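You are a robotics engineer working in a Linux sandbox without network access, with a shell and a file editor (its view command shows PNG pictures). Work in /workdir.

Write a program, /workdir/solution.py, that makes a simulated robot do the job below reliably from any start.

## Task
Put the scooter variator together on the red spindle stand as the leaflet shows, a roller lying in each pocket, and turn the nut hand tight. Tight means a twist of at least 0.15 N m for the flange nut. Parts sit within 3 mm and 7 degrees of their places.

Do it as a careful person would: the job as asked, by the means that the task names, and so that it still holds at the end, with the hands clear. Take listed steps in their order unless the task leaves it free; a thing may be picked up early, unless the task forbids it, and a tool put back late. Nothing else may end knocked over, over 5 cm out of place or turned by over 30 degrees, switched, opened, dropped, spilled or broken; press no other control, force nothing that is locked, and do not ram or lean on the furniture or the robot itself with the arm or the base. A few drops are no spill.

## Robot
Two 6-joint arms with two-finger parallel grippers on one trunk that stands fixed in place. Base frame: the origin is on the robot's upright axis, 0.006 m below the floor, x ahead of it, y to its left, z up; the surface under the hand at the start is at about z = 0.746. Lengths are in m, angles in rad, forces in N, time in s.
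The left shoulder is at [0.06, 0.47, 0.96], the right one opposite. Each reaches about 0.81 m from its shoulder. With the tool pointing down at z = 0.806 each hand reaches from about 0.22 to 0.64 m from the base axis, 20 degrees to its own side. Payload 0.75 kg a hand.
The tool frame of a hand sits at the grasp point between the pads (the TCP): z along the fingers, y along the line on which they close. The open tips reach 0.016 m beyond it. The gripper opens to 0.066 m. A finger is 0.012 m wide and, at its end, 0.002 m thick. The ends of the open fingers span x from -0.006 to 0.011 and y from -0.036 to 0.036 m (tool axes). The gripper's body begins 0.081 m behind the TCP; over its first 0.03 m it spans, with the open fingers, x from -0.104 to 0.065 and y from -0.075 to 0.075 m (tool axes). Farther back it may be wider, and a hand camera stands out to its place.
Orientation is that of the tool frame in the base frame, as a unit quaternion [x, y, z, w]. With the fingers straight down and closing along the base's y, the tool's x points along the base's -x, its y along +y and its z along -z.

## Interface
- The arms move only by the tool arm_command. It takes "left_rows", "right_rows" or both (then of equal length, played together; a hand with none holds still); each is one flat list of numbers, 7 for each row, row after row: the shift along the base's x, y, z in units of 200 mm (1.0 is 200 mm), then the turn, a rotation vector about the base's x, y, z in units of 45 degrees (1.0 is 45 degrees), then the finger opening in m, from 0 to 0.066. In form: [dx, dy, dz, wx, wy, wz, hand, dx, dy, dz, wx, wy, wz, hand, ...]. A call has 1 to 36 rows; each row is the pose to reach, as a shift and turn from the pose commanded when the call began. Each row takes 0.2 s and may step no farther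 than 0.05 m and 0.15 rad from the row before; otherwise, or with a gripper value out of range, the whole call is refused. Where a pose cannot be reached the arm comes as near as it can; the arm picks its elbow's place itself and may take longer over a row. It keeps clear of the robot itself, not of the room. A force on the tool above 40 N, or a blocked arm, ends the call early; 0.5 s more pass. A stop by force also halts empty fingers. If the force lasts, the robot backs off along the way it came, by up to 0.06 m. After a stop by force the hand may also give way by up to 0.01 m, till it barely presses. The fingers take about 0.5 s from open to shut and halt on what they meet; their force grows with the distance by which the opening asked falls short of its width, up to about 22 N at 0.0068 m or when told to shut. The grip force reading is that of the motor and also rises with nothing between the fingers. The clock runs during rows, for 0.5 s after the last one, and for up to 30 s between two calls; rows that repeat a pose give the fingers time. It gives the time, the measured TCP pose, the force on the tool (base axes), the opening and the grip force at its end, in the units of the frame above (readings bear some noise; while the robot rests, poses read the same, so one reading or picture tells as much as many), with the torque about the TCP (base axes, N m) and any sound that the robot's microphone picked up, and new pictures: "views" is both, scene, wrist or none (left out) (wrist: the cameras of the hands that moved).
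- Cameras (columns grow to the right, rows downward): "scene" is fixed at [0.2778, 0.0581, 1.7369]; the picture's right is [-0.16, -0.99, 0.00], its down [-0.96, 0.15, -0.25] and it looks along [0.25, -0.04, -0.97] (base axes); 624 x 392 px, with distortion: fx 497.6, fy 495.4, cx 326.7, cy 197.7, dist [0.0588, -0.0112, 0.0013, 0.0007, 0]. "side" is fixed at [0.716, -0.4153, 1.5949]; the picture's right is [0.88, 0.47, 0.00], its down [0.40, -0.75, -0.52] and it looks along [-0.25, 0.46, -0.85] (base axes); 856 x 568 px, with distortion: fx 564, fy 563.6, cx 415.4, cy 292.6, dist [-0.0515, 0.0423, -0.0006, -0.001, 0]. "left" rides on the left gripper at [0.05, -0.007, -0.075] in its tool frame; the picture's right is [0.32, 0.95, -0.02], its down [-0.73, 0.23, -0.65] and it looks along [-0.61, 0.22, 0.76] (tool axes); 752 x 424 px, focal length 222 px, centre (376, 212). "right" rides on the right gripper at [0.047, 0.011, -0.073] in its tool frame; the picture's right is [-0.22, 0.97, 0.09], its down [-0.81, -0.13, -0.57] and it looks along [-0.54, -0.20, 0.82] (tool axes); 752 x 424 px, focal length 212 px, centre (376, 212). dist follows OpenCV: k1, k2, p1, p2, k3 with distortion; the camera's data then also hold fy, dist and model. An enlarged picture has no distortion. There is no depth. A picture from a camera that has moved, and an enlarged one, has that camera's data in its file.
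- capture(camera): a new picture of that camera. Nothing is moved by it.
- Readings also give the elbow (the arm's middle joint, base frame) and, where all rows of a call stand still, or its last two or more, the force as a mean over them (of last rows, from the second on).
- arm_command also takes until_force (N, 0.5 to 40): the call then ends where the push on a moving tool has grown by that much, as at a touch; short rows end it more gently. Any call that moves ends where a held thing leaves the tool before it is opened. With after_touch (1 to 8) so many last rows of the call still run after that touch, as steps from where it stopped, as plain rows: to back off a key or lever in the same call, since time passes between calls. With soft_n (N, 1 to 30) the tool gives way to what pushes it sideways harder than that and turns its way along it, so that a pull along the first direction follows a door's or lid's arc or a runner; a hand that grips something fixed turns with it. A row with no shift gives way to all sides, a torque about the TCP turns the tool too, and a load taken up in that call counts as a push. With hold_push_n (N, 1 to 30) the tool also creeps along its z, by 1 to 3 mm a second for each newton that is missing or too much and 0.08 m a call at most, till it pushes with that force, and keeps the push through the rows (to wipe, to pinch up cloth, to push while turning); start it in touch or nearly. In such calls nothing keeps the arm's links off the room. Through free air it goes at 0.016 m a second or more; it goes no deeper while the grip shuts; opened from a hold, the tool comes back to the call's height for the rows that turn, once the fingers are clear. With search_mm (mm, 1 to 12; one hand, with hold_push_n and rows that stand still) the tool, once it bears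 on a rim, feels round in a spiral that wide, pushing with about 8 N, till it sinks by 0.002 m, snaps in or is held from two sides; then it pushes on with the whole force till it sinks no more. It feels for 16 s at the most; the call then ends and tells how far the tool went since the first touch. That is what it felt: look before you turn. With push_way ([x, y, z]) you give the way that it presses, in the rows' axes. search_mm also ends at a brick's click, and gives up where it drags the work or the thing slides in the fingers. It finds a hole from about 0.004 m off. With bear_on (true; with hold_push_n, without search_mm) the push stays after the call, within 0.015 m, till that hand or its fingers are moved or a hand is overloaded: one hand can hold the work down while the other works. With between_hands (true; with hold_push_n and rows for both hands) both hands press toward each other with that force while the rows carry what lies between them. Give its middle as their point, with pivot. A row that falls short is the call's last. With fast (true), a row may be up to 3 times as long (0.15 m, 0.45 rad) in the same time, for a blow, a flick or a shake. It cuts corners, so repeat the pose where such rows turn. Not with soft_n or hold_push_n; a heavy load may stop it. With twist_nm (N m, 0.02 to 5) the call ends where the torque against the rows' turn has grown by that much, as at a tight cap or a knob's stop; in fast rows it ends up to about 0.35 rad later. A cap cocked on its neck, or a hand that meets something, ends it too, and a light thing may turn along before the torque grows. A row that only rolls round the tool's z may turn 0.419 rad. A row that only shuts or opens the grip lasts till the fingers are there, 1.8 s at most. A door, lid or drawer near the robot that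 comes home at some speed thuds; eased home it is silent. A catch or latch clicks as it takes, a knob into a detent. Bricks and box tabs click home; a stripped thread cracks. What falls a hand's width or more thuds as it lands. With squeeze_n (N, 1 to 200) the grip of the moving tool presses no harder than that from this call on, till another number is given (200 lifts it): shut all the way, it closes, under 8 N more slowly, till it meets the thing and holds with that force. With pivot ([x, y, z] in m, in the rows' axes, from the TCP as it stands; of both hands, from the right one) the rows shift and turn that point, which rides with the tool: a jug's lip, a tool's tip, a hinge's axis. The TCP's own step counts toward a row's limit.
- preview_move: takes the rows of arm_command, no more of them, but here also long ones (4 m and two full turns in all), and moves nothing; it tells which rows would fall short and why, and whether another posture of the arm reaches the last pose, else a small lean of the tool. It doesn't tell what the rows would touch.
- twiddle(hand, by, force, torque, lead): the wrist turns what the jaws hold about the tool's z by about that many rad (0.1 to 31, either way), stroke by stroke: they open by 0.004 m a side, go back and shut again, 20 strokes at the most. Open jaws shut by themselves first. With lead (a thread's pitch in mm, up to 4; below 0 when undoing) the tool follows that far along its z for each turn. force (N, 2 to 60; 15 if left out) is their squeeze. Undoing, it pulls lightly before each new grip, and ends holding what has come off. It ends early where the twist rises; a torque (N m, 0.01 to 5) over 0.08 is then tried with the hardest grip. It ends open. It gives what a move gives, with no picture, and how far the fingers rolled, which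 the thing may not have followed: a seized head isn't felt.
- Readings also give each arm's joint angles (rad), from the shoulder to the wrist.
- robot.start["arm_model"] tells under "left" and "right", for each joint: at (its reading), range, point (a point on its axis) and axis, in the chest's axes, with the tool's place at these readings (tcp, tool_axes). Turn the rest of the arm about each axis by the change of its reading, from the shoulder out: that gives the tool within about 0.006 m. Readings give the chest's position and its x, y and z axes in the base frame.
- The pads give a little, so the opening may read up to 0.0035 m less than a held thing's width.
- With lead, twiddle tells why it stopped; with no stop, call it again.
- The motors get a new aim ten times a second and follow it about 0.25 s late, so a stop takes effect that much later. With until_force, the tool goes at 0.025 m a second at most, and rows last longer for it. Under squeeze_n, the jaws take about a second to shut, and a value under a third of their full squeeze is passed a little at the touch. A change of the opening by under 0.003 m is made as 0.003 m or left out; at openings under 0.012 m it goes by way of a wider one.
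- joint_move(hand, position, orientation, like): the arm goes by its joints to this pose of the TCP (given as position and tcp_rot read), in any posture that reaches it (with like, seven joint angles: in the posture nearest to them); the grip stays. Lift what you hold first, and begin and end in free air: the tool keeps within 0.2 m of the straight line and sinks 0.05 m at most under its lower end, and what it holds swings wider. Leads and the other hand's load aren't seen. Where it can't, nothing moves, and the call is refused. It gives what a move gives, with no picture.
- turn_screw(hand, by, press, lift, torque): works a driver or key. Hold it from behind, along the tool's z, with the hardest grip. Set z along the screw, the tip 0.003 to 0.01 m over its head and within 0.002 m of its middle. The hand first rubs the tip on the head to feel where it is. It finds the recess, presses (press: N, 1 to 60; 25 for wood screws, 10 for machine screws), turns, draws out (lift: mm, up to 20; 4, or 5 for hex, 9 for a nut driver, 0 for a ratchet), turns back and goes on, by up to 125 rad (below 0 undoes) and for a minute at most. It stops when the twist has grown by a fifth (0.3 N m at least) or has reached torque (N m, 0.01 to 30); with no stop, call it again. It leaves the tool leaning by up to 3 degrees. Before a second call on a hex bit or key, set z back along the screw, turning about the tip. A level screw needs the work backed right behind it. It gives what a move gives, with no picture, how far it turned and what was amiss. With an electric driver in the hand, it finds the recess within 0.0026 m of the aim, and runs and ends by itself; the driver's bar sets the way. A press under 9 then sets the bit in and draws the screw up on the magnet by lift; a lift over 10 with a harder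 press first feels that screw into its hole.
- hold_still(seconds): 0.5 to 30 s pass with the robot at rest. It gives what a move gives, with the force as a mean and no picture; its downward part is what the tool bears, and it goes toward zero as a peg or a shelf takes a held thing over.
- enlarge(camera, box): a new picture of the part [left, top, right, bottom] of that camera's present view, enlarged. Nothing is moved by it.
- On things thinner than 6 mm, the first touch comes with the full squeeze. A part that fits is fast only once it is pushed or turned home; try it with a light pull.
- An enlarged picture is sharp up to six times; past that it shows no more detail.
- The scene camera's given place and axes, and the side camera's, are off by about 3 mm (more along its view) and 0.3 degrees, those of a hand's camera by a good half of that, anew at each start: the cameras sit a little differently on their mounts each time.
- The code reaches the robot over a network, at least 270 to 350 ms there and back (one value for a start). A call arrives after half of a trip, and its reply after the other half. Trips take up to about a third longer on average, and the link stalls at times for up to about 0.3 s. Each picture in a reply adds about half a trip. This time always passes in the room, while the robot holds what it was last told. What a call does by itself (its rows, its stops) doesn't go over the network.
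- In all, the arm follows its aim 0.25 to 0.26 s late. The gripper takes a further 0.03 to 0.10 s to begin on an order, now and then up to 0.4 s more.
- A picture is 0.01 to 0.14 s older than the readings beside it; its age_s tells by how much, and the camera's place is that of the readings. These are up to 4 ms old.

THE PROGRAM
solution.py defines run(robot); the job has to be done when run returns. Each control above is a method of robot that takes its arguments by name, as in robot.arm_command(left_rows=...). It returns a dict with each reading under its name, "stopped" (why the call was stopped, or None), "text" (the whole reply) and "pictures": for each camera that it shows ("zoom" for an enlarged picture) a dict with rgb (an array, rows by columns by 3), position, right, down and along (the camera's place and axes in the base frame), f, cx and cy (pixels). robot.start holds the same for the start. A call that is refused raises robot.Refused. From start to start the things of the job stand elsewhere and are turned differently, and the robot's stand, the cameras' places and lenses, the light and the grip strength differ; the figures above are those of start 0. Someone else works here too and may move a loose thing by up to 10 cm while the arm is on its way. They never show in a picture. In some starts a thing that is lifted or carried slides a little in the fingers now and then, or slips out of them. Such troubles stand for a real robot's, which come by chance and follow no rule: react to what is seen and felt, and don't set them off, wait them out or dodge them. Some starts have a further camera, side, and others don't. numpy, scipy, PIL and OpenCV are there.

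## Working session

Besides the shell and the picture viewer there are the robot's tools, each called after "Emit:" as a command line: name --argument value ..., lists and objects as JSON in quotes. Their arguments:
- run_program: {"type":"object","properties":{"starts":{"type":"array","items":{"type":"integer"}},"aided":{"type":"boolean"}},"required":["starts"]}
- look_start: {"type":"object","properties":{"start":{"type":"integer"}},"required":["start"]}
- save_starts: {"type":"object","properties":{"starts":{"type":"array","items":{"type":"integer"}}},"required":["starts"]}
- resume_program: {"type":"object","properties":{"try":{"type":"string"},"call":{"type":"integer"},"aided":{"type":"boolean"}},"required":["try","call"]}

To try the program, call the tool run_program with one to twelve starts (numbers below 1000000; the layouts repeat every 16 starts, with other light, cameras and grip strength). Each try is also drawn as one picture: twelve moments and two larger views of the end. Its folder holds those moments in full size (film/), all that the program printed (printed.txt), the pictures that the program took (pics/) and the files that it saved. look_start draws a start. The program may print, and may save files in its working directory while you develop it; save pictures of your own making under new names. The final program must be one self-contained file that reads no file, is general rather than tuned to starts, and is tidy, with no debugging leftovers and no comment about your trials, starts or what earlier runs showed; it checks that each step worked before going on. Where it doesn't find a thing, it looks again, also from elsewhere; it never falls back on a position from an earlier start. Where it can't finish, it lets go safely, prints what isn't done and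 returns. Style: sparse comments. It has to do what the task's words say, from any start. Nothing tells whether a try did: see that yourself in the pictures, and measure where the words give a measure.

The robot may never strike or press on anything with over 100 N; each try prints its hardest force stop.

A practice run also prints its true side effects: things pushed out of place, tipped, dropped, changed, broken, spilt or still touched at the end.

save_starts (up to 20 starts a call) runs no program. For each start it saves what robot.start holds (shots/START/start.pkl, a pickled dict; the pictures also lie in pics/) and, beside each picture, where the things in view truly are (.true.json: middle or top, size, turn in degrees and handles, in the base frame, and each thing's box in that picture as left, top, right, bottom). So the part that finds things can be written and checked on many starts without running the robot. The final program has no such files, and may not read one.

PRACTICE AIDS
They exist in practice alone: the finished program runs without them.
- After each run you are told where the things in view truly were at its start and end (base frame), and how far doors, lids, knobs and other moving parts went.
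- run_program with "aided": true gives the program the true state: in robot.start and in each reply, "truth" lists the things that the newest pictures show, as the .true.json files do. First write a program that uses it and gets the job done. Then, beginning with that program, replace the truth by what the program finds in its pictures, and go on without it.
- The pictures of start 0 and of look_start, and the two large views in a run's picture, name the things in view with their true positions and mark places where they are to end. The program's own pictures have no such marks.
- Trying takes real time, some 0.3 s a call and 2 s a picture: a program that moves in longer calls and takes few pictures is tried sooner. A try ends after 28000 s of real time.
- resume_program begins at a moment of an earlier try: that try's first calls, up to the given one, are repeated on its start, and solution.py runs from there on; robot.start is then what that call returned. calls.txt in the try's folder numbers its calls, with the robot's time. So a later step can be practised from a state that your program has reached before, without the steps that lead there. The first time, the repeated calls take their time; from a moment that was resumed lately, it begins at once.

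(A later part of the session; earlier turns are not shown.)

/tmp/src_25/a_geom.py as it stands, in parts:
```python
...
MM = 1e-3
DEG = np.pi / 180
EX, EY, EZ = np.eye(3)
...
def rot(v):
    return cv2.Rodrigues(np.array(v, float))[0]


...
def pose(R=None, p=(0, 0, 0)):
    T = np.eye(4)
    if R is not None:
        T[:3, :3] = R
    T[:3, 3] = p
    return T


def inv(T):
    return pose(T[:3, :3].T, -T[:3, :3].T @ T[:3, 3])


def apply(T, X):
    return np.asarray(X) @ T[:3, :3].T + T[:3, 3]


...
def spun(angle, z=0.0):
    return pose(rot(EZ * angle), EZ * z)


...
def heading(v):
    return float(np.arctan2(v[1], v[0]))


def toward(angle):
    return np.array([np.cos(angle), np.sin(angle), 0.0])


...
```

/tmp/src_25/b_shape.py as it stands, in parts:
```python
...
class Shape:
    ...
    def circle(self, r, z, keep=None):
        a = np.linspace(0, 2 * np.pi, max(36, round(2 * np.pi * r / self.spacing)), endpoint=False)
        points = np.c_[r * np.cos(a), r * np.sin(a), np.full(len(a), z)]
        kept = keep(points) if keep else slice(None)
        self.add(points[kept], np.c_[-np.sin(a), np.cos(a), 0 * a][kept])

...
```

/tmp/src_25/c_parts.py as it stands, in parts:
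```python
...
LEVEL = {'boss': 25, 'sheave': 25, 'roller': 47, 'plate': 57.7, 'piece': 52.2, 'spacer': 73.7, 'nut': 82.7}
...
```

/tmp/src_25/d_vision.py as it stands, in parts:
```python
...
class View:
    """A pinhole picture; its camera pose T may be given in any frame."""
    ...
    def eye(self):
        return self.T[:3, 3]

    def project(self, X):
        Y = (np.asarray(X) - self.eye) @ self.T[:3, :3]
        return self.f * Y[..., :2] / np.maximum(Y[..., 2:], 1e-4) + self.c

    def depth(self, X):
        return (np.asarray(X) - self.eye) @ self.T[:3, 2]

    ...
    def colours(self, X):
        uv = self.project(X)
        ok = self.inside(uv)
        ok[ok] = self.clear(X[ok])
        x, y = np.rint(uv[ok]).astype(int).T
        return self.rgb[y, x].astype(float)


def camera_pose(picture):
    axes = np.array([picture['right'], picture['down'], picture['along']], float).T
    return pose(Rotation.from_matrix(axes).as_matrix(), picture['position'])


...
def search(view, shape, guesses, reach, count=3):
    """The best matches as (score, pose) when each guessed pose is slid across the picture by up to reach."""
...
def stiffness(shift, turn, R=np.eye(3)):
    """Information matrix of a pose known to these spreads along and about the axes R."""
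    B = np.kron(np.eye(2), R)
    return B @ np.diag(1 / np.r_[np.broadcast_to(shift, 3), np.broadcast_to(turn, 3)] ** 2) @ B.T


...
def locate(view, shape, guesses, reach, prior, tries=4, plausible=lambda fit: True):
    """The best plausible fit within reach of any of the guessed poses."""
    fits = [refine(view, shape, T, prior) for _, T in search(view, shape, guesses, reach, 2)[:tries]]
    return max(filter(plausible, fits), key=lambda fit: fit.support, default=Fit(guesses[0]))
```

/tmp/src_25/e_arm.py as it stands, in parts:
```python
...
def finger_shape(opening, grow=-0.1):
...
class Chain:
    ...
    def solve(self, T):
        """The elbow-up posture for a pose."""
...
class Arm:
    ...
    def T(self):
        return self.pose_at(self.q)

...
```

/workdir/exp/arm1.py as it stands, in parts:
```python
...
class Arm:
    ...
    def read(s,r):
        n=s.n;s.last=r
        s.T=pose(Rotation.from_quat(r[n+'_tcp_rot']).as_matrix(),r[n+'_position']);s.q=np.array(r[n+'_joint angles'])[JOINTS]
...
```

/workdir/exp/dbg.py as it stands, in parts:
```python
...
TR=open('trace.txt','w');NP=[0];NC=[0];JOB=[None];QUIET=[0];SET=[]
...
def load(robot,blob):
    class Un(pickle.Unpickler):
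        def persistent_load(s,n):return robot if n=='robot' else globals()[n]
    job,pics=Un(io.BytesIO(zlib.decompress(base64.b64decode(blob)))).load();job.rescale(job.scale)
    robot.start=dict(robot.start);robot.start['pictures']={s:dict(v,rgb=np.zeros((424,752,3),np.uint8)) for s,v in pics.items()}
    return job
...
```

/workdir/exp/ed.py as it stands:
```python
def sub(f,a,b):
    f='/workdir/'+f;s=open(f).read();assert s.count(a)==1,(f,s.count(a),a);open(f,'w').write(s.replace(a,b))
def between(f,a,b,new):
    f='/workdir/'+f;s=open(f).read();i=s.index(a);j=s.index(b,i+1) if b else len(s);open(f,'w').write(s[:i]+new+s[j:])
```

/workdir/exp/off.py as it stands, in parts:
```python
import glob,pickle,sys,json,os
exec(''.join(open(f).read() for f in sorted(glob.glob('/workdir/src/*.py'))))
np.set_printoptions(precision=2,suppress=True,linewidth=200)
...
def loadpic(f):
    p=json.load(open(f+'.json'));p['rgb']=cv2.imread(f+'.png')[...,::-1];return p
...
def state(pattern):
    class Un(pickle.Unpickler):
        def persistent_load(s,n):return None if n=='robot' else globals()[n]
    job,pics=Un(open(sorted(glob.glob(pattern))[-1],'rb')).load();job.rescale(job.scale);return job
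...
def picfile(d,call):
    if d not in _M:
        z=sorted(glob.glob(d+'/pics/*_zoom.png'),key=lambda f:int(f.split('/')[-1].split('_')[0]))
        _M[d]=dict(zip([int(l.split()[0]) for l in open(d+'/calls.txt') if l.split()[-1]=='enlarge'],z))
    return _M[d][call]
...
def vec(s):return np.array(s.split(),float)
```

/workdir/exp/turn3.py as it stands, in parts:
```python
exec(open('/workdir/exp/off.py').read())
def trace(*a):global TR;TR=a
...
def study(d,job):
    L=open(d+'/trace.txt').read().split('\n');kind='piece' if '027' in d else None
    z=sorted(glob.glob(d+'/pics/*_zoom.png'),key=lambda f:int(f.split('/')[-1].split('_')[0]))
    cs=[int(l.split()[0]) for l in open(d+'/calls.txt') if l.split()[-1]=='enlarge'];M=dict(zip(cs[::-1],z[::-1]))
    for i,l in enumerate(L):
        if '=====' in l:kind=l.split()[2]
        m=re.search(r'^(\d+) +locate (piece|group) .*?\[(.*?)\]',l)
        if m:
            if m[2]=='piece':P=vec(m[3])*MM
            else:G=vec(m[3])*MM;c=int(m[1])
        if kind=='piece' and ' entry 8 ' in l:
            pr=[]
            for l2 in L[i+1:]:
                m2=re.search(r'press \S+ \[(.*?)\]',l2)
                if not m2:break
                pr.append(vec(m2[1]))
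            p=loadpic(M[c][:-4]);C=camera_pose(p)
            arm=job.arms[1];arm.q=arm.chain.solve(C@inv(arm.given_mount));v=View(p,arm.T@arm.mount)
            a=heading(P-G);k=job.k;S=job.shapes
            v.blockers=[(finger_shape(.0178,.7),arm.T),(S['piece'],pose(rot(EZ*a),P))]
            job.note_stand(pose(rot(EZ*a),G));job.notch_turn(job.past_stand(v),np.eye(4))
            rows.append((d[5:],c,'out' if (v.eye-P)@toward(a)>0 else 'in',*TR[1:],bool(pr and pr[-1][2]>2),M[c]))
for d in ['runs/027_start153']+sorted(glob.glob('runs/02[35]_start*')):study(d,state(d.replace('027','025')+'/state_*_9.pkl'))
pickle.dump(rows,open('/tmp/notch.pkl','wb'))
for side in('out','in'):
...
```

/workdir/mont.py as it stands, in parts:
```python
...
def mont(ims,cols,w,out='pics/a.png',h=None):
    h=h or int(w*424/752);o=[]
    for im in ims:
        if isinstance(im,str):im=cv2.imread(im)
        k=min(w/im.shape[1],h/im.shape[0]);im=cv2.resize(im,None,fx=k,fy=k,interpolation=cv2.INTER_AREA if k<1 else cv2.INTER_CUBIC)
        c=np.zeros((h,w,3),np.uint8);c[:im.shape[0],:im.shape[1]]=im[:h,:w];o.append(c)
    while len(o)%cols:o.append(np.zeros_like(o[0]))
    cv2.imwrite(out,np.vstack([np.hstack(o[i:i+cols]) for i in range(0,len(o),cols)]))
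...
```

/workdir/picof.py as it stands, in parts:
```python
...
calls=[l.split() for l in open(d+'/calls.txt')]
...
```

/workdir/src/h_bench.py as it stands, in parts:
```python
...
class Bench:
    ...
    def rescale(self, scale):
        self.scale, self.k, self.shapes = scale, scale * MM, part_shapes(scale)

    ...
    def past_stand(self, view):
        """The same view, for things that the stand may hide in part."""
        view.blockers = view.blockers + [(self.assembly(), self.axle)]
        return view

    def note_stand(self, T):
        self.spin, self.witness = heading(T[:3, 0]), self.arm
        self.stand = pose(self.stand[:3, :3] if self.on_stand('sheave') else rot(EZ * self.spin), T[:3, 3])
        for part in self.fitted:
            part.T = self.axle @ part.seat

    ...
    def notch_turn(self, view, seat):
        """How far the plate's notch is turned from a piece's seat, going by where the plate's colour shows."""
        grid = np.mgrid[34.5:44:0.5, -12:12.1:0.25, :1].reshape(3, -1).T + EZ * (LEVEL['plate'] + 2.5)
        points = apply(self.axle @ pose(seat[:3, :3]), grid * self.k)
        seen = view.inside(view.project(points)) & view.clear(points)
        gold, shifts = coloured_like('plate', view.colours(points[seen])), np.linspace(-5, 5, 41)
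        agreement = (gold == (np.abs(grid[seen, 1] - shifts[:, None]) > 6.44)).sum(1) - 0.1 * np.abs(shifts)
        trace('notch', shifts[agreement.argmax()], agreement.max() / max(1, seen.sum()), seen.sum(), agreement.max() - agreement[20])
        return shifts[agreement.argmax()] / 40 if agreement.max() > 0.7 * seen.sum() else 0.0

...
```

```bash
cd /workdir && export OMP_NUM_THREADS=1 OPENBLAS_NUM_THREADS=1 && cat > exp/turn5.py <<'EOF'
exec(open('/workdir/exp/off.py').read())
rows=[]
def study(d,job):
    L=open(d+'/trace.txt').read().split('\n');kind='piece' if d[5:8] in('027','028') else None
    z=sorted(glob.glob(d+'/pics/*_zoom.png'),key=lambda f:int(f.split('/')[-1].split('_')[0]))
    cs=[int(l.split()[0]) for l in open(d+'/calls.txt') if l.split()[-1]=='enlarge'];M=dict(zip(cs[::-1],z[::-1]))
    for i,l in enumerate(L):
        if '=====' in l:kind=l.split()[2]
        m=re.search(r'^(\d+) +locate (piece|group) .*?\[(.*?)\]',l)
        if m:
            if m[2]=='piece':P=vec(m[3])*MM
            else:G=vec(m[3])*MM;c=int(m[1])
        if kind=='piece' and ' entry 8 ' in l:
            pr=[]
            for l2 in L[i+1:]:
                m2=re.search(r'press \S+ \[(.*?)\]',l2)
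                if not m2:break
                pr.append(vec(m2[1]))
            p=loadpic(M[c-1][:-4]);C=camera_pose(p)
            arm=job.arms[1];arm.q=arm.chain.solve(C@inv(arm.given_mount));v=View(p,arm.T@arm.mount)
            a=heading(P-G);job.note_stand(pose(rot(EZ*a),G));v.blockers=[(finger_shape(.018*job.scale,.7),arm.T)]
            f=locate(job.past_stand(v),job.shapes['piece'],[pose(rot(EZ*(a+b*DEG)),P) for b in(-6,0,6)],.002,stiffness(.5*MM,5*DEG))
            rows.append(dict(run=d[5:],c=c,side='out' if (v.eye-P)@toward(a)>0 else 'in',fail=bool(pr and pr[-1][2]>2),near=M[c-1],wide=M[c],cam=v.T,tool=arm.T,piece=f.T,axle=job.axle,scale=job.scale))
for d in ['runs/027_start153','runs/028_start153']+sorted(glob.glob('runs/02[35]_start*')):study(d,state(re.sub('02[78]','025',d)+'/state_*_9.pkl'))
pickle.dump(rows,open('/tmp/notch.pkl','wb'));print(len(rows))
EOF
python3 exp/turn5.py
cat > exp/turn6.py <<'EOF'
exec(open('/workdir/exp/off.py').read())
sys.path.append('/workdir');from mont import mont
def trace(*a):global TR;TR=a
job=state('runs/025_start153/state_*_9.pkl');ims=[];rows=pickle.load(open('/tmp/notch.pkl','rb'))
for r in rows:
    job.rescale(r['scale']);k=job.k
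    for p in job.fitted:
        if p.kind!='roller':p.seat=spun(0,LEVEL[p.kind]*k)
    job.note_stand(r['axle']);v=View(loadpic(r['wide'][:-4]),r['cam']);v.blockers=[(finger_shape(.018*job.scale,.7),r['tool']),(job.shapes['piece'],r['piece'])]
    r['d']=job.notch_turn(job.past_stand(v),np.eye(4))*40;r['q']=TR[2]
    if r['run'][:3]=='028' and r['c'] in(617,672,683,693,756,824,861,871,881,891,964,997,1046,1057,1101,1113,1274,1295,1326,1408,1513,1524,1534,1555):
        N=apply(job.axle,np.array([40,0,60])*k);im=np.ascontiguousarray(v.rgb[...,::-1]);u=v.project(N);z=110/(v.f/v.depth(N)*.016)
        im=cv2.warpAffine(im,np.array([[z,0,110-z*u[0]],[0,z,110-z*u[1]]]),(220,220))
        X=apply(job.axle,np.array([(x,r['d']+y,60.2) for x in range(34,45) for y in(-6.44,6.44)])*k)
        for x in (v.project(X)-u)*z+110:cv2.circle(im,tuple(np.rint(x).astype(int).tolist()),1,(0,0,255),-1)
        cv2.putText(im,'%d %.2f %.2f %s'%(r['c'],r['d'],r['q'],'F'*r['fail']),(2,14),0,.5,(255,255,0),1);ims.append(im)
mont(ims,6,220,h=220)
for side in('out','in'):
  for f in(0,1):
    R=[r for r in rows if r['side']==side and r['fail']==f and r['run'][:3]!='028'];print(side,'FAIL' if f else 'ok',len(R),' '.join('%g'%x for x in sorted(r['d'] for r in R)),np.percentile([r['q'] for r in R],[0,5,50]))
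EOF
python3 - <<'EOF'
exec(open('/workdir/exp/ed.py').read())
between('src/h_bench.py',"        gold, shifts = coloured_like","        agreement =","""        yellow, shifts = view.colours(points[seen]) @ [0, 1, -1], np.linspace(-6, 6, 49)
        gold = yellow > 0.6 * np.percentile(np.r_[yellow, 0], 70)
""")
sub('src/h_bench.py',", agreement.max() - agreement[20])",")")
sub('src/h_bench.py',"np.mgrid[34.5:44:0.5, -12:12.1:0.25, :1]","np.mgrid[34.5:43.1:0.5, -13:13.1:0.25, :1]")
EOF
python3 exp/turn6.py
```

```text
164
out ok 34 -2 -1.5 -1.25 -1 -1 -1 -0.75 -0.75 -0.75 -0.75 -0.75 -0.5 -0.5 -0.5 -0.25 -0.25 -0.25 -0.25 -0.25 0 0 0 0 0 0 0.25 0.25 0.25 0.25 0.25 0.5 0.5 0.5 1.5 [0.77 0.82 0.92]
out FAIL 31 -3 -2.75 -2.5 -2.5 -2.5 -2.25 -2.25 -2.25 -2.25 -2 -2 -2 -1.75 -1.5 -1.5 -1.25 -1.25 -1.25 -1.25 -0.75 -0.5 -0.5 -0.25 0 0.25 0.25 0.5 1.25 1.75 1.75 2.25 [0.86 0.86 0.91]
in ok 37 -1.25 -1.25 -1 -0.75 -0.25 -0.25 0 0 0 0 0 0 0 0 0 0 0.25 0.25 0.25 0.25 0.25 0.25 0.5 0.5 0.5 0.5 0.75 0.75 0.75 0.75 1 1 1 1 1 1.25 1.75 [0.86 0.92 0.96]
in FAIL 4 -1 -0.25 0 1 [0.94 0.94 0.95]
```

View /workdir/pics/a.png

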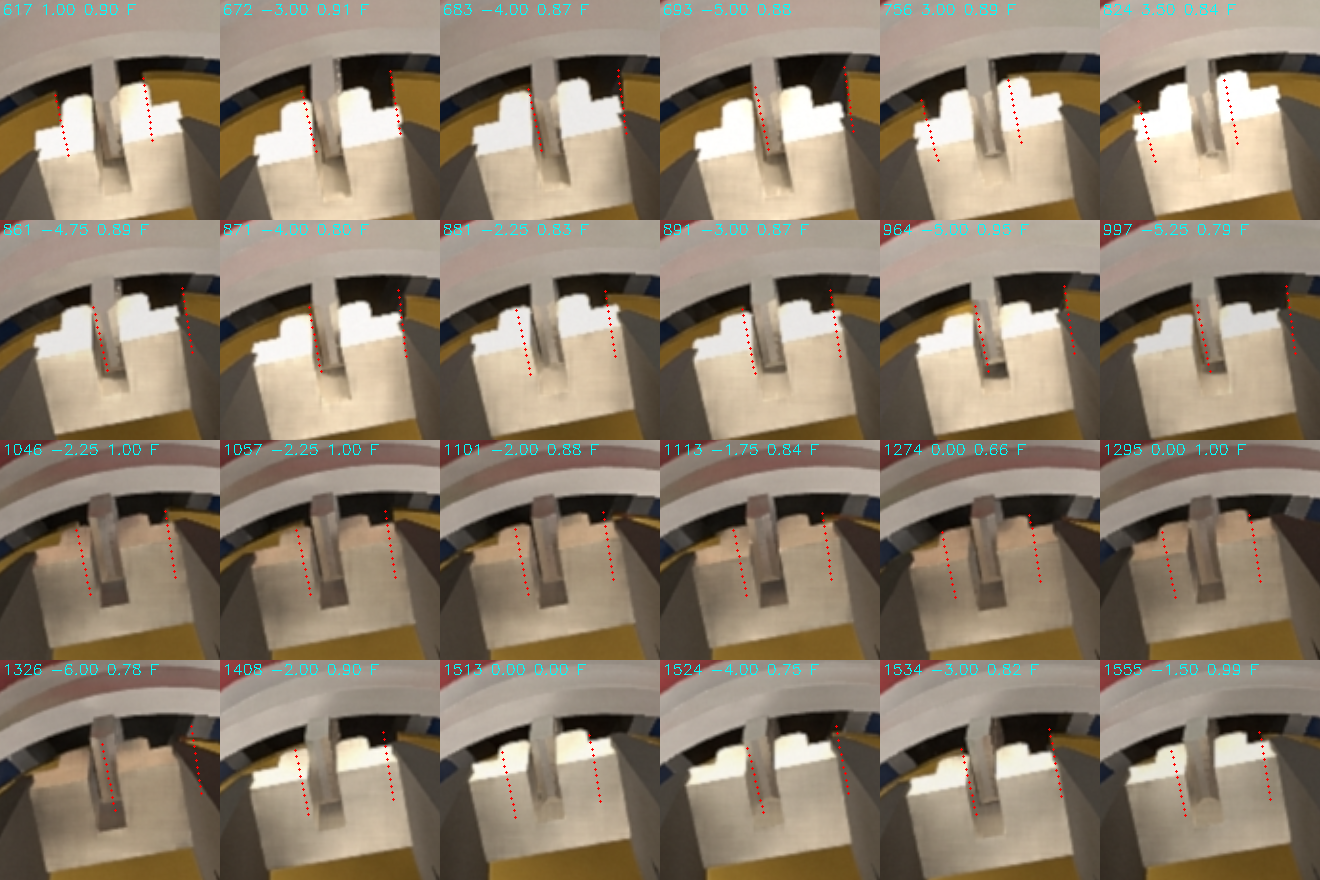

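```bash
cd /workdir && ls && diff -r src /tmp/src_25 && echo same; wc -l src/*.py
```

```text
build.py
exp
mont.py
picof.py
pics
runs
sb.sh
shots
solution.py
src
start0
survey.py
survey.txt
survey2.py
tr.sh
diff -r src/h_bench.py /tmp/src_25/h_bench.py
211,221d210
<     def notch_turn(self, view, seat):
<         """How far the plate's notch is turned from a piece's seat, going by where the plate's colour shows."""
<         grid = np.mgrid[34.5:43.1:0.5, -13:13.1:0.25, :1].reshape(3, -1).T + EZ * (LEVEL['plate'] + 2.5)
<         points = apply(self.axle @ pose(seat[:3, :3]), grid * self.k)
<         seen = view.inside(view.project(points)) & view.clear(points)
<         yellow, shifts = view.colours(points[seen]) @ [0, 1, -1], np.linspace(-6, 6, 49)
<         gold = yellow > 0.6 * np.percentile(np.r_[yellow, 0], 70)
<         agreement = (gold == (np.abs(grid[seen, 1] - shifts[:, None]) > 6.44)).sum(1) - 0.1 * np.abs(shifts)
<         trace('notch', shifts[agreement.argmax()], agreement.max() / max(1, seen.sum()), seen.sum())
<         return shifts[agreement.argmax()] / 40 if agreement.max() > 0.7 * seen.sum() else 0.0
< 
diff -r src/i_job.py /tmp/src_25/i_job.py
217,219c217,218
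<         # A piece on its rib turns the sheave along toward the plate's notch; held outward, it clears the notch's end.
<         into_notch = part.kind == 'piece' and not end
<         aside = outward = (self.axle @ part.seat)[:3, 0] * 0.8 * MM * into_notch
---
>         # Held against its rib, a piece clears the end of the plate's notch.
>         aside = outward = (self.axle @ part.seat)[:3, 0] * 0.8 * MM * (part.kind == 'piece' and not end)
221c220
<             if attempt or part.kind == 'piece' and not 1 < self.rise(arm, part) - entry < 8:
---
>             if attempt or self.rise(arm, part) > entry + 8 and part.kind == 'piece':
224,226c223
<             view = self.check_stand(arm, (self.shapes[part.kind], arm.T @ part.hold), doubt=(1 if part.kind in LARGE else 3) * MM)
<             if into_notch:
<                 self.spin += self.notch_turn(self.past_stand(view), part.seat)
---
>             self.check_stand(arm, (self.shapes[part.kind], arm.T @ part.hold), doubt=(1 if part.kind in LARGE else 3) * MM)
231c228
<             if self.press(arm, shifted(goal, outward * (1 + attempt))) < 2 * MM:
---
>             if self.press(arm, goal) < 2 * MM:
   91 src/a_geom.py
  117 src/b_shape.py
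  127 src/c_parts.py
  244 src/d_vision.py
  282 src/e_arm.py
  120 src/g_survey.py
  539 src/h_bench.py
  416 src/i_job.py
 1936 total
```

```bash
cd /workdir && cat src/i_job.py
```

```text
# ---------------------------------------------------------------- the job

ROLL = 2.7   # the wrist's turn to either side for a stroke on the nut


class Job(Bench):
    def __init__(self, robot):
        super().__init__(robot)
        self.target = self.held = self.lost_at = None
        self.tried = []

    # ------------------------------------------------------------ choosing a grip

    def grips(self, kind):
        """Ways to pinch a part: closing axis, width and whether the part can be put in when held so."""
        if kind == 'roller':
            return [(EZ, 14, True), (-EZ, 14, True)] + [(toward(a * DEG), 18, False) for a in range(0, 360, 30)]
        if kind == 'piece':
            return [(sign * axis, width, axis is EY) for axis, width in ((EY, 19), (EX, 11), (EZ, 16)) for sign in (1, -1)]
        angles = {'nut': range(0, 360, 60), 'sheave': range(30, 360, 60)}.get(kind, range(0, 360, 15))
        return [(toward(a * DEG), WIDTH[kind], True) for a in angles]

    def strain(self, arm, T, roll=0.0):
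        """How awkward a tool pose is for the arm."""
        turn, slack = wrap(heading(-T[:3, 0]) - arm.bearing(T[:3, 3])), arm.slack(T)
        return 0.05 * abs(turn - roll) + 10 * max(0, 0.022 - slack) + 10 * (abs(turn) > 2.8 or slack < 0.012)

    def best_seat(self, arm, kind, hold):
        rise, roll = EZ * (ENTRIES[kind][0] + 10) * self.k, ROLL * (kind == 'nut')
        return min(((self.strain(arm, shifted(self.axle @ seat @ inv(hold), rise), roll), seat)
                    for seat in self.seats(kind)), key=lambda option: option[0])

    def obstacles(self, but):
        things = [('stand', self.stand)] + [(p.kind, p.T) for p in self.loose + self.fitted if p is not but]
        return np.vstack([PLINTH] + [apply(T, self.shapes[kind].points[::3]) for kind, T in things])

    def crowding(self, T, hand, obstacles):
        """What the hand lacks of a safe distance from the table and from other things."""
        low = apply(T, HAND_CORNERS)[:, 2].min() - self.table
        return max(0, 0.004 - hand.distance(apply(inv(T), obstacles))) + 5 * max(0, 0.018 - low)

    def put_downs(self, kind, hold):
        """Ways to put a part so held on a level: cost, the tool's pose and the pose in which the part comes to rest."""
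        def grounded(R):
            return pose(R, -R @ shape.centre * [1, 1, 0] - EZ * (shape.points @ R[2]).min())

        shape, ways = self.shapes[kind], []
        ups = [rot(EZ * a * DEG) @ up for up in RESTS[kind] for a in range(0, 360, 60 if kind == 'nut' and up[0] else 360)]
        for up in (up for up in ups if hold[2, :3] @ up < 0):
            R, amiss = upright(up), angle_between(up, ups[0])
            for lean in range(-ROCK[kind], ROCK[kind] + 1, 6):
                T = grounded(R @ rot(hold[1, :3] * lean * DEG)) @ inv(hold)
                if T[2, 2] < -0.5 and apply(T, HAND_CORNERS)[:, 2].min() > 0.018:
                    ways.append((2 * amiss + 0.03 * abs(lean), T, grounded(R)))
        return ways

    def plan_grasp(self, arm, part, limit=8.0):
        """The tool's pose for a grasp, the width there, and whether the part can go straight to its seat."""
        def surcharge(T, width, direct):
            if not arm.reaches(T):
                return np.inf
            hold = self.levelled(kind, inv(T) @ part.T)
            if direct:
                sequel = min(self.best_seat(arm, kind, hold)[0], 2)
            else:
                sequel = 0.5 * min((way[0] for way in self.put_downs(kind, hold)), default=np.inf)
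            return sequel + 150 * self.crowding(T, hands[width], obstacles)

        kind, centre, options = part.kind, self.middle(part), []
        pinch = apply(part.T, np.array(PINCH[kind]) * self.k) + 1.5 * MM * EZ * (kind == 'roller')
        top = part.T[:3, :3] @ RESTS[kind][0]
        skews = (0, -15, 15) if apart(centre, arm.chain.shoulder) > 0.66 else (0,)
        for (axis, width, fitting), skew in product(self.grips(kind), skews):
            y = rot(EZ * skew * DEG) @ part.T[:3, :3] @ axis
            for tilt in np.arange(-57, 58, 3) * DEG if abs(y[2]) < 0.6 else ():
                z = rot(y * tilt) @ unit(y * y[2] - EZ)
                R = np.c_[np.cross(y, z), y, z]
                T = pose(R, pinch + y * ((centre - pinch) @ y) - R @ (TIP * [kind != 'nut', 1, 1]))
                lean = abs(np.arcsin(z @ part.T[:3, 2])) if kind == 'roller' else angle_between(z, -top)
                direct = fitting and not skew and lean <= LEAN[kind] * DEG
                cost = (lean if direct else 1.6 + 0.2 * lean + 0.2 * (not fitting)) + 0.3 * angle_between(z, -EZ)
                cost += self.strain(arm, T) + 0.04 * abs(skew) + 0.3 * sum((y @ before) ** 8 for before in self.tried)
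                by_flange = kind == 'nut' and lean > 55 * DEG
                options.append((cost, T, (25 if by_flange else width) * self.k, direct))
        hands = {width: hand_shape(width + 0.01) for width in {option[2] for option in options}}
        obstacles = self.obstacles(part)
        T, width, direct = cheapest(options, surcharge, kind, limit)
        trace('grasp', kind, angle_between(T[:3, 2], -EZ) / DEG, arm.joints_for(T), direct, self.crowding(T, hands[width], obstacles))
        return T, width, direct

    def stranded(self, arm, part):
        """Whether a part lies on its side so that the arm has no grasp with which to set it upright."""
        with suppress(Trouble):
            if abs(part.T[2, :3] @ RESTS[part.kind][0]) < 0.5:
                self.plan_grasp(arm, part, 2.9)
            return False
        return True

    def levelled(self, kind, hold):
        """A roller counts as turned about its axis so that the fingers come from its top."""
        return hold @ spun(heading(-hold[2, :3])) if kind == 'roller' else hold

    # ------------------------------------------------------------ picking

    def pick(self, arm, part):
        """Takes hold of a part. Tells whether it can go to its seat as it is held."""
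        T = self.plan_grasp(arm, part)[0]
        arm.swing(arm.within_reach(shifted(T, -T[:3, 2] * 0.045 + 0.04 * EZ), 0.012))
        arm.line(shifted(T, -T[:3, 2] * 0.035))
        self.spot(arm, part)
        again, width, direct = self.plan_grasp(arm, part)
        if norm(gap(T, again)[3:]) > 0.4:
            arm.line(shifted(T, -T[:3, 2] * 0.08))
            arm.swing(shifted(again, -again[:3, 2] * 0.08))
        T, arm.order = again, width + 0.01
        self.tried.append(T[:3, 1])
        arm.line(shifted(T, -T[:3, 2] * 0.016), 0.006)
        arm.settle(shifted(T, -T[:3, 2] * 0.016), 2 * MM, 4 * MM, 2 * DEG, 6)
        arm.line(shifted(T, -T[:3, 2] * 0.001), 0.004)
        self.pinch(arm, part, T, width, 0.003 if direct else 0.007)
        self.tried.pop()
        self.loose.remove(part)
        if self.entered(part.kind, part.T) is None:
            away = EZ * 2 if apart(self.middle(part), self.stand[:3, 3]) < 0.06 else EZ - arm.T[:3, 2]
            arm.line(shifted(arm.T, away * 0.012), 0.005)
            self.check_hold(arm, part)
        return direct

    def pinch(self, arm, part, T, width, excess=0.003):
        arm.settle(T, (0.6 if part.kind == 'nut' else 1.2) * MM, 1.2 * MM, 1.2 * DEG, 8)
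        if norm(gap(arm.T, T)[:3]) > 0.006:
            raise Trouble(f'the fingers do not get round the {part.kind}')
        part.hold = inv(arm.T) @ part.T
        arm.jaws(0)
        trace('shut', arm.opening * 1e3, width * 1e3, arm.reply[arm.side + '_grip_force'], gap(T, arm.T)[:3] * 1e3, arm.reply[arm.side + '_force'])
        if not -0.003 < arm.opening - width < excess:
            raise Trouble(f'the grip missed the {part.kind}')
        self.held, arm.grip = part, arm.opening

    def check_hold(self, arm, part):
        shape, before = self.shapes[part.kind], part.hold
        view = self.past_stand(arm.look(apply(arm.T @ before, shape.centre), shape.radius * 0.85 + 0.008))
        guesses = [arm.T @ pose(rot(EY * a * DEG), TIP) @ pose(None, -TIP) @ before for a in (-12, -6, 0, 6, 12)]
        fit = locate(view, shape, guesses, 0.006, stiffness(0.002, [3 * DEG, 10 * DEG, 5 * DEG], arm.T[:3, :3]))
        if fit.score > 0.45 and fit.count > 40:
            hold = inv(arm.T) @ fit.T
            if part.kind in ROUND:
                hold[:3, :3] = turn_onto(before[:3, 2], hold[:3, 2]) @ before[:3, :3]
            trace('hold change', gap(before, hold)[:3] * 1e3, gap(before, hold)[3:] / DEG)
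            part.hold = hold
        part.hold = self.levelled(part.kind, part.hold)

    def carry(self, arm, part, T):
        """Takes the held part to a tool pose, no higher than the things on the way call for."""
        shape, obstacles = self.shapes[part.kind], self.obstacles(part)
        hang = max(A[2, 3] - apply(A @ part.hold, shape.points)[:, 2].min() for A in (arm.T, T))
        unknown = 0.06 if any(self.missing(kind) for kind in ('boss',) + LARGE if kind != part.kind) else 0.025
        short = shifted(T, np.r_[unit(arm.T[:2, 3] - T[:2, 3]) * (0.09 + shape.radius), 0])
        for stop in (short, T)[apart(arm.T[:3, 3], T[:3, 3]) < 0.11 + shape.radius:]:
            way = np.linspace(arm.T[:2, 3], stop[:2, 3], 20)
            near = cdist(obstacles[:, :2], way).min(1) < shape.radius + 0.025
            height = obstacles[near, 2].max(initial=self.table + unknown) + hang + 0.015
            if stop is short:
                stop[2, 3] = height
            self.travel(arm, arm.within_reach(stop, 0.012), height - self.table, 0.018)

    def set_down(self, arm, part, room=0.04):
        """Puts the held part on the table within easy reach, as nearly upright as the grip allows."""
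        def surcharge(T, rest):
            if not arm.reaches(T):
                return np.inf
            return 150 * self.crowding(T, hand, obstacles) + 1.5 * self.stranded(arm, Part(part.kind, rest))

        radius, ways = self.shapes[part.kind].radius, self.put_downs(part.kind, part.hold)
        obstacles, hand, options = self.obstacles(part), hand_shape(arm.opening + 0.012), []
        for x, y in product((0.33, 0.3), (0.15, 0.19, 0.23, 0.28)):
            spot = np.array([x - radius, arm.sign * y, self.table])
            cramped = 20 * max(0, radius + room - cdist(obstacles[:, :2], [spot[:2]]).min())
            for (cost, *poses), yaw in product(ways, range(0, 360, 15)):
                T, rest = pose(rot(EZ * yaw * DEG), spot) @ poses
                options.append((cost + cramped + self.strain(arm, T), T, rest))
        T, rest = cheapest(options, surcharge, 'table')
        trace('set down', angle_between(T[:3, 2], -EZ) / DEG, arm.joints_for(T), rest[2, :3], rest[:3, 3] * 1e3, self.crowding(T, hand, obstacles))
        self.carry(arm, part, shifted(T, 0.018 * EZ))
        self.press(arm, T, 0)
        part.T, part.quality, self.held = rest, SURE, None
        self.loose.append(part)
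        arm.jaws(arm.opening + 0.012)
        arm.line(shifted(arm.T, 0.02 * EZ - arm.T[:3, 2] * 0.03), 0.006)

    # ------------------------------------------------------------ placing

    def press(self, arm, T, push=0.007):
        """Lowers the tool to a pose, aiming by up to push beyond it if it is held up. Returns the height that remains."""
        high, goal, extra = arm.T[2, 3] - T[2, 3], 0.0, 0.0
        while high > 0.0008 and extra <= push:
            goal = max(high - 0.008, 0) if not extra else max(high - 0.003, 0) - extra
            arm.line(shifted(T, EZ * goal), 0.003, learn=False)
            before, high = high, arm.T[2, 3] - T[2, 3]
            trace('press', goal * 1e3, gap(T, arm.T) * 1e3, arm.reply[arm.side + '_force'], arm.opening)
            extra = extra + 0.003 if before - high < 0.0015 else 0.0
        if goal < 0:
            arm.relax()
        return high

    def poised(self, part, rise):
        """The tool's pose that has the held part so high above its seat."""
        return self.axle @ shifted(part.seat, EZ * rise * self.k) @ inv(part.hold)

    def rise(self, arm, part):
        return (arm.T[2, 3] - self.poised(part, 0)[2, 3]) / self.k

    def insert(self, arm, part, entry, end):
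        """Lines the held part up just above an entry and lowers it through. A retry aims against the way the tool slid."""
        # A piece on its rib turns the sheave along toward the plate's notch; held outward, it clears the notch's end.
        into_notch = part.kind == 'piece' and not end
        aside = outward = (self.axle @ part.seat)[:3, 0] * 0.8 * MM * into_notch
        for attempt, swerve in enumerate((0, 80, -80, 0)):
            if attempt or part.kind == 'piece' and not 1 < self.rise(arm, part) - entry < 8:
                arm.line(self.poised(part, entry + 5), 0.004)
            self.check_hold(arm, part)
            view = self.check_stand(arm, (self.shapes[part.kind], arm.T @ part.hold), doubt=(1 if part.kind in LARGE else 3) * MM)
            if into_notch:
                self.spin += self.notch_turn(self.past_stand(view), part.seat)
            height = entry + 3 if attempt else min(entry + 3, self.rise(arm, part) + 1)
            arm.settle(shifted(self.poised(part, height), aside), 0.5 * MM, 1.8 * MM)
            trace('entry', entry, gap(self.poised(part, height), arm.T) * 1e3, arm.reply[arm.side + '_force'])
            goal = shifted(self.poised(part, end), aside)
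            if self.press(arm, shifted(goal, outward * (1 + attempt))) < 2 * MM:
                return
            self.check_hold(arm, part)
            if self.rise(arm, part) < end + 2:
                return
            aside = outward + toward(heading(gap(arm.T, goal)) + swerve * DEG) * 0.8 * MM
        raise Trouble(f'the {part.kind} does not go in')

    def place(self, arm, part):
        kind, entries, before = part.kind, ENTRIES[part.kind], len(self.fitted)
        part.seat = self.entered(kind, part.T)
        if part.seat is None:
            part.seat = self.best_seat(arm, kind, part.hold)[1]
            self.carry(arm, part, self.poised(part, entries[0] + 12))
        ends = [rise + 3 for rise in entries[1:]] + [{'roller': 5, 'nut': 7}.get(kind, 0)]
        for entry, end in zip(entries, ends):
            if not end or self.rise(arm, part) > end + 1:
                self.insert(arm, part, entry, end)
        if kind == 'nut':
            self.tighten(arm, part)
        self.let_go(arm)
        self.take_stock(arm, kind)
        if len(self.fitted) <= before:
            raise Trouble(f'the {kind} does not sit in its place')

    def let_go(self, arm):
        self.held = None
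        arm.jaws(arm.opening + 0.008)
        arm.line(arm.within_reach(shifted(arm.T, EZ * 0.028), 0.008), 0.005)

    def tighten(self, arm, part):
        """Screws the held nut down, stroke by stroke, until it stands up to the twist."""
        for _ in range(14):
            arm.line(shifted(arm.T, -EZ * max(0.0015, (self.rise(arm, part) - 4) * self.k)), learn=False)
            try:
                arm.roll(max(arm.q[5] + ROLL - 0.2, 0), PITCH, twist_nm=0.08)
                trace('stroke', self.rise(arm, part), arm.twist, arm.reply[arm.side + '_force'])
            except Stopped as stop:
                if 'torque' not in str(stop):
                    raise
                self.tight = self.pull_tight(arm)
                if self.tight:
                    return
            self.regrip(arm, part)
        raise Trouble('the nut does not get tight')

    def pull_tight(self, arm):
        twists = []
        while len(twists) < 16 and arm.q[5] > -ROLL - 0.2 and arm.opening < arm.grip + MM:
            arm.roll(0.06)
            twists.append(arm.twist)
            if len(twists) >= 3 and not 0.1 < np.mean(twists[-3:]) < 0.3:
                break
        trace('twists', np.round(twists, 2).tolist(), arm.opening, arm.grip)
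        return len(twists) >= 3 and np.mean(twists[-3:]) > 0.22

    def regrip(self, arm, part):
        """Opens, turns the wrist back and takes the nut by its flats again."""
        shape, T = self.shapes['nut'], arm.T @ part.hold
        arm.jaws(0.03)
        arm.roll(arm.q[5] - ROLL + 0.15)
        view = self.past_stand(arm.look(apply(T, shape.centre), 0.02))
        guesses = [pose(rot(EZ * a * DEG), T[:3, 3]) for a in range(0, 60, 10)]
        self.note_part(arm, part, locate(view, shape, guesses, 0.006, stiffness(0.003, [DEG, DEG, 8 * DEG])))
        self.note_stand(pose(self.axle[:3, :3], np.r_[part.T[:2, 3], self.stand[2, 3]]))
        yaw = heading(-arm.T[:3, 0]) - 0.2
        R = attitude(yaw + wrap(heading(part.T[:3, 1]) - yaw, 60 * DEG))
        part.T = pose(rot(EZ * heading(part.T[:3, 0])), part.T[:3, 3])
        self.pinch(arm, part, pose(R, part.T[:3, 3] + EZ * (PINCH['nut'][2] * self.k + TIP[2])), WIDTH['nut'] * self.k)

    # ------------------------------------------------------------ the course of the work

    def wake(self):
        for arm in self.arms:
            self.park(arm)
        for arm in self.arms:
            for bearing in (30, 45, 15):
                arm.jaws(0.035)
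                if arm.find_mount():
                    break
                self.overlook(self.switch(arm), self.tiles(arm, [bearing], [0.4])[0], 1)
        self.find_stand(self.arm)

    def get_bearings(self):
        """Calibrates each arm on the stand and looks its side of the table over."""
        while len(self.calibrated) < len(self.arms):
            self.fetch_stand()
            arm = self.switch(next(arm for arm in [self.arm] + self.arms if arm not in self.calibrated))
            for distance, turn, tilt in ((0.16, 0, 0), (0.1, -110, 0), (0.1, 110, 0), (0.12, 0, 25), (0.085, 0, 0)):
                self.sight_stand(arm, distance, turn * DEG, tilt * DEG)
                self.expect_stand_at_hand()
            for point in self.tiles(arm, (42, 17), (0.35, 0.47, 0.59, 0.71)):
                self.survey(arm, point)
            self.calibrated.append(arm)
        self.plan_tour(np.array([0.55, 0.2 * self.arm.sign]))

    def expect_stand_at_hand(self):
        if apart(self.stand[:3, 3], WORK_PLACE) > 0.035:
            raise Trouble('the stand has been moved')

    def build(self, count):
        """Fits parts in the leaflet's order until so many are in place."""
        while len(self.fitted) < count:
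            self.fetch_stand()
            part = self.find(self.undone()[0])
            trace('=====', part.kind, part.quality)
            arm = self.arm_for(self.middle(part))
            if self.witness is not arm:
                self.visit_stand(arm)
                self.expect_stand_at_hand()
            self.target = part
            self.take(arm, part)
            self.place(arm, part)
            self.target, self.tried = None, []

    def take(self, arm, part):
        """Gets a grip with which the part can be fitted, putting it down and taking it anew if need be."""
        for _ in range(6):
            self.inspect(arm, part)
            if self.pick(arm, part):
                return
            self.set_down(arm, part)
        raise Trouble(f'the {part.kind} cannot be got into a fitting grip')

    def free_hand(self):
        """Puts down what the working hand holds, or leaves it on its way to the seat, and draws back."""
        arm, part = self.arm, self.held
        arm.trim, arm.adrift = np.zeros(6), True
        if part and arm.holding and self.entered(part.kind, arm.T @ part.hold) is None:
            self.check_hold(arm, part)
            self.set_down(arm, part, 0.12)
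        else:
            if self.target in self.loose:
                self.loose.remove(self.target)
                self.lost_at = self.middle(self.target) if self.target.quality >= SURE else None
            elif self.target:
                self.lost_at = arm.T[:3, 3]
            self.target = None
            self.let_go(arm)
        self.target = None

    def recover(self):
        """After a setback, sees anew how things stand."""
        self.free_hand()
        kind = self.undone()[0]
        self.take_stock(self.arm, kind)
        if self.lost_at is not None and self.missing(kind):
            self.plan_tour(self.lost_at)
            self.survey(self.arm, np.r_[self.lost_at[:2], self.table], 0.12)
        self.lost_at = None

    def persist(self, step, remedy, tries):
        for attempt in range(tries):
            self.attempt = attempt
            try:
                if attempt:
                    remedy()
                return step()
            except (Trouble, self.robot.Refused, np.linalg.LinAlgError) as trouble:
                setback = str(trouble)
                trace('SETBACK', setback)
        raise Defeat(setback)

    def work(self):
        self.persist(self.wake, self.free_hand, 4)
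        self.persist(self.get_bearings, self.free_hand, 6)
        for count in range(sum(COUNTS.values())):
            trace(save(self, str(count)))
            self.persist(partial(self.build, count + 1), self.recover, 14)

    def withdraw(self):
        """Lets go safely and takes the hands away."""
        for step in [self.free_hand] * bool(self.undone()) + [lambda: self.park(self.arm)]:
            with suppress(Defeat):
                self.persist(step, lambda: self.let_go(self.arm), 3)


def run(robot):
    job = Job(robot)
    try:
        job.work()
        print('The variator is together and its nut is tight.')
    except Defeat as reason:
        print(f'Stopped, because {reason}. Not done: {", ".join(job.undone())}.')
    finally:
        job.withdraw()
```

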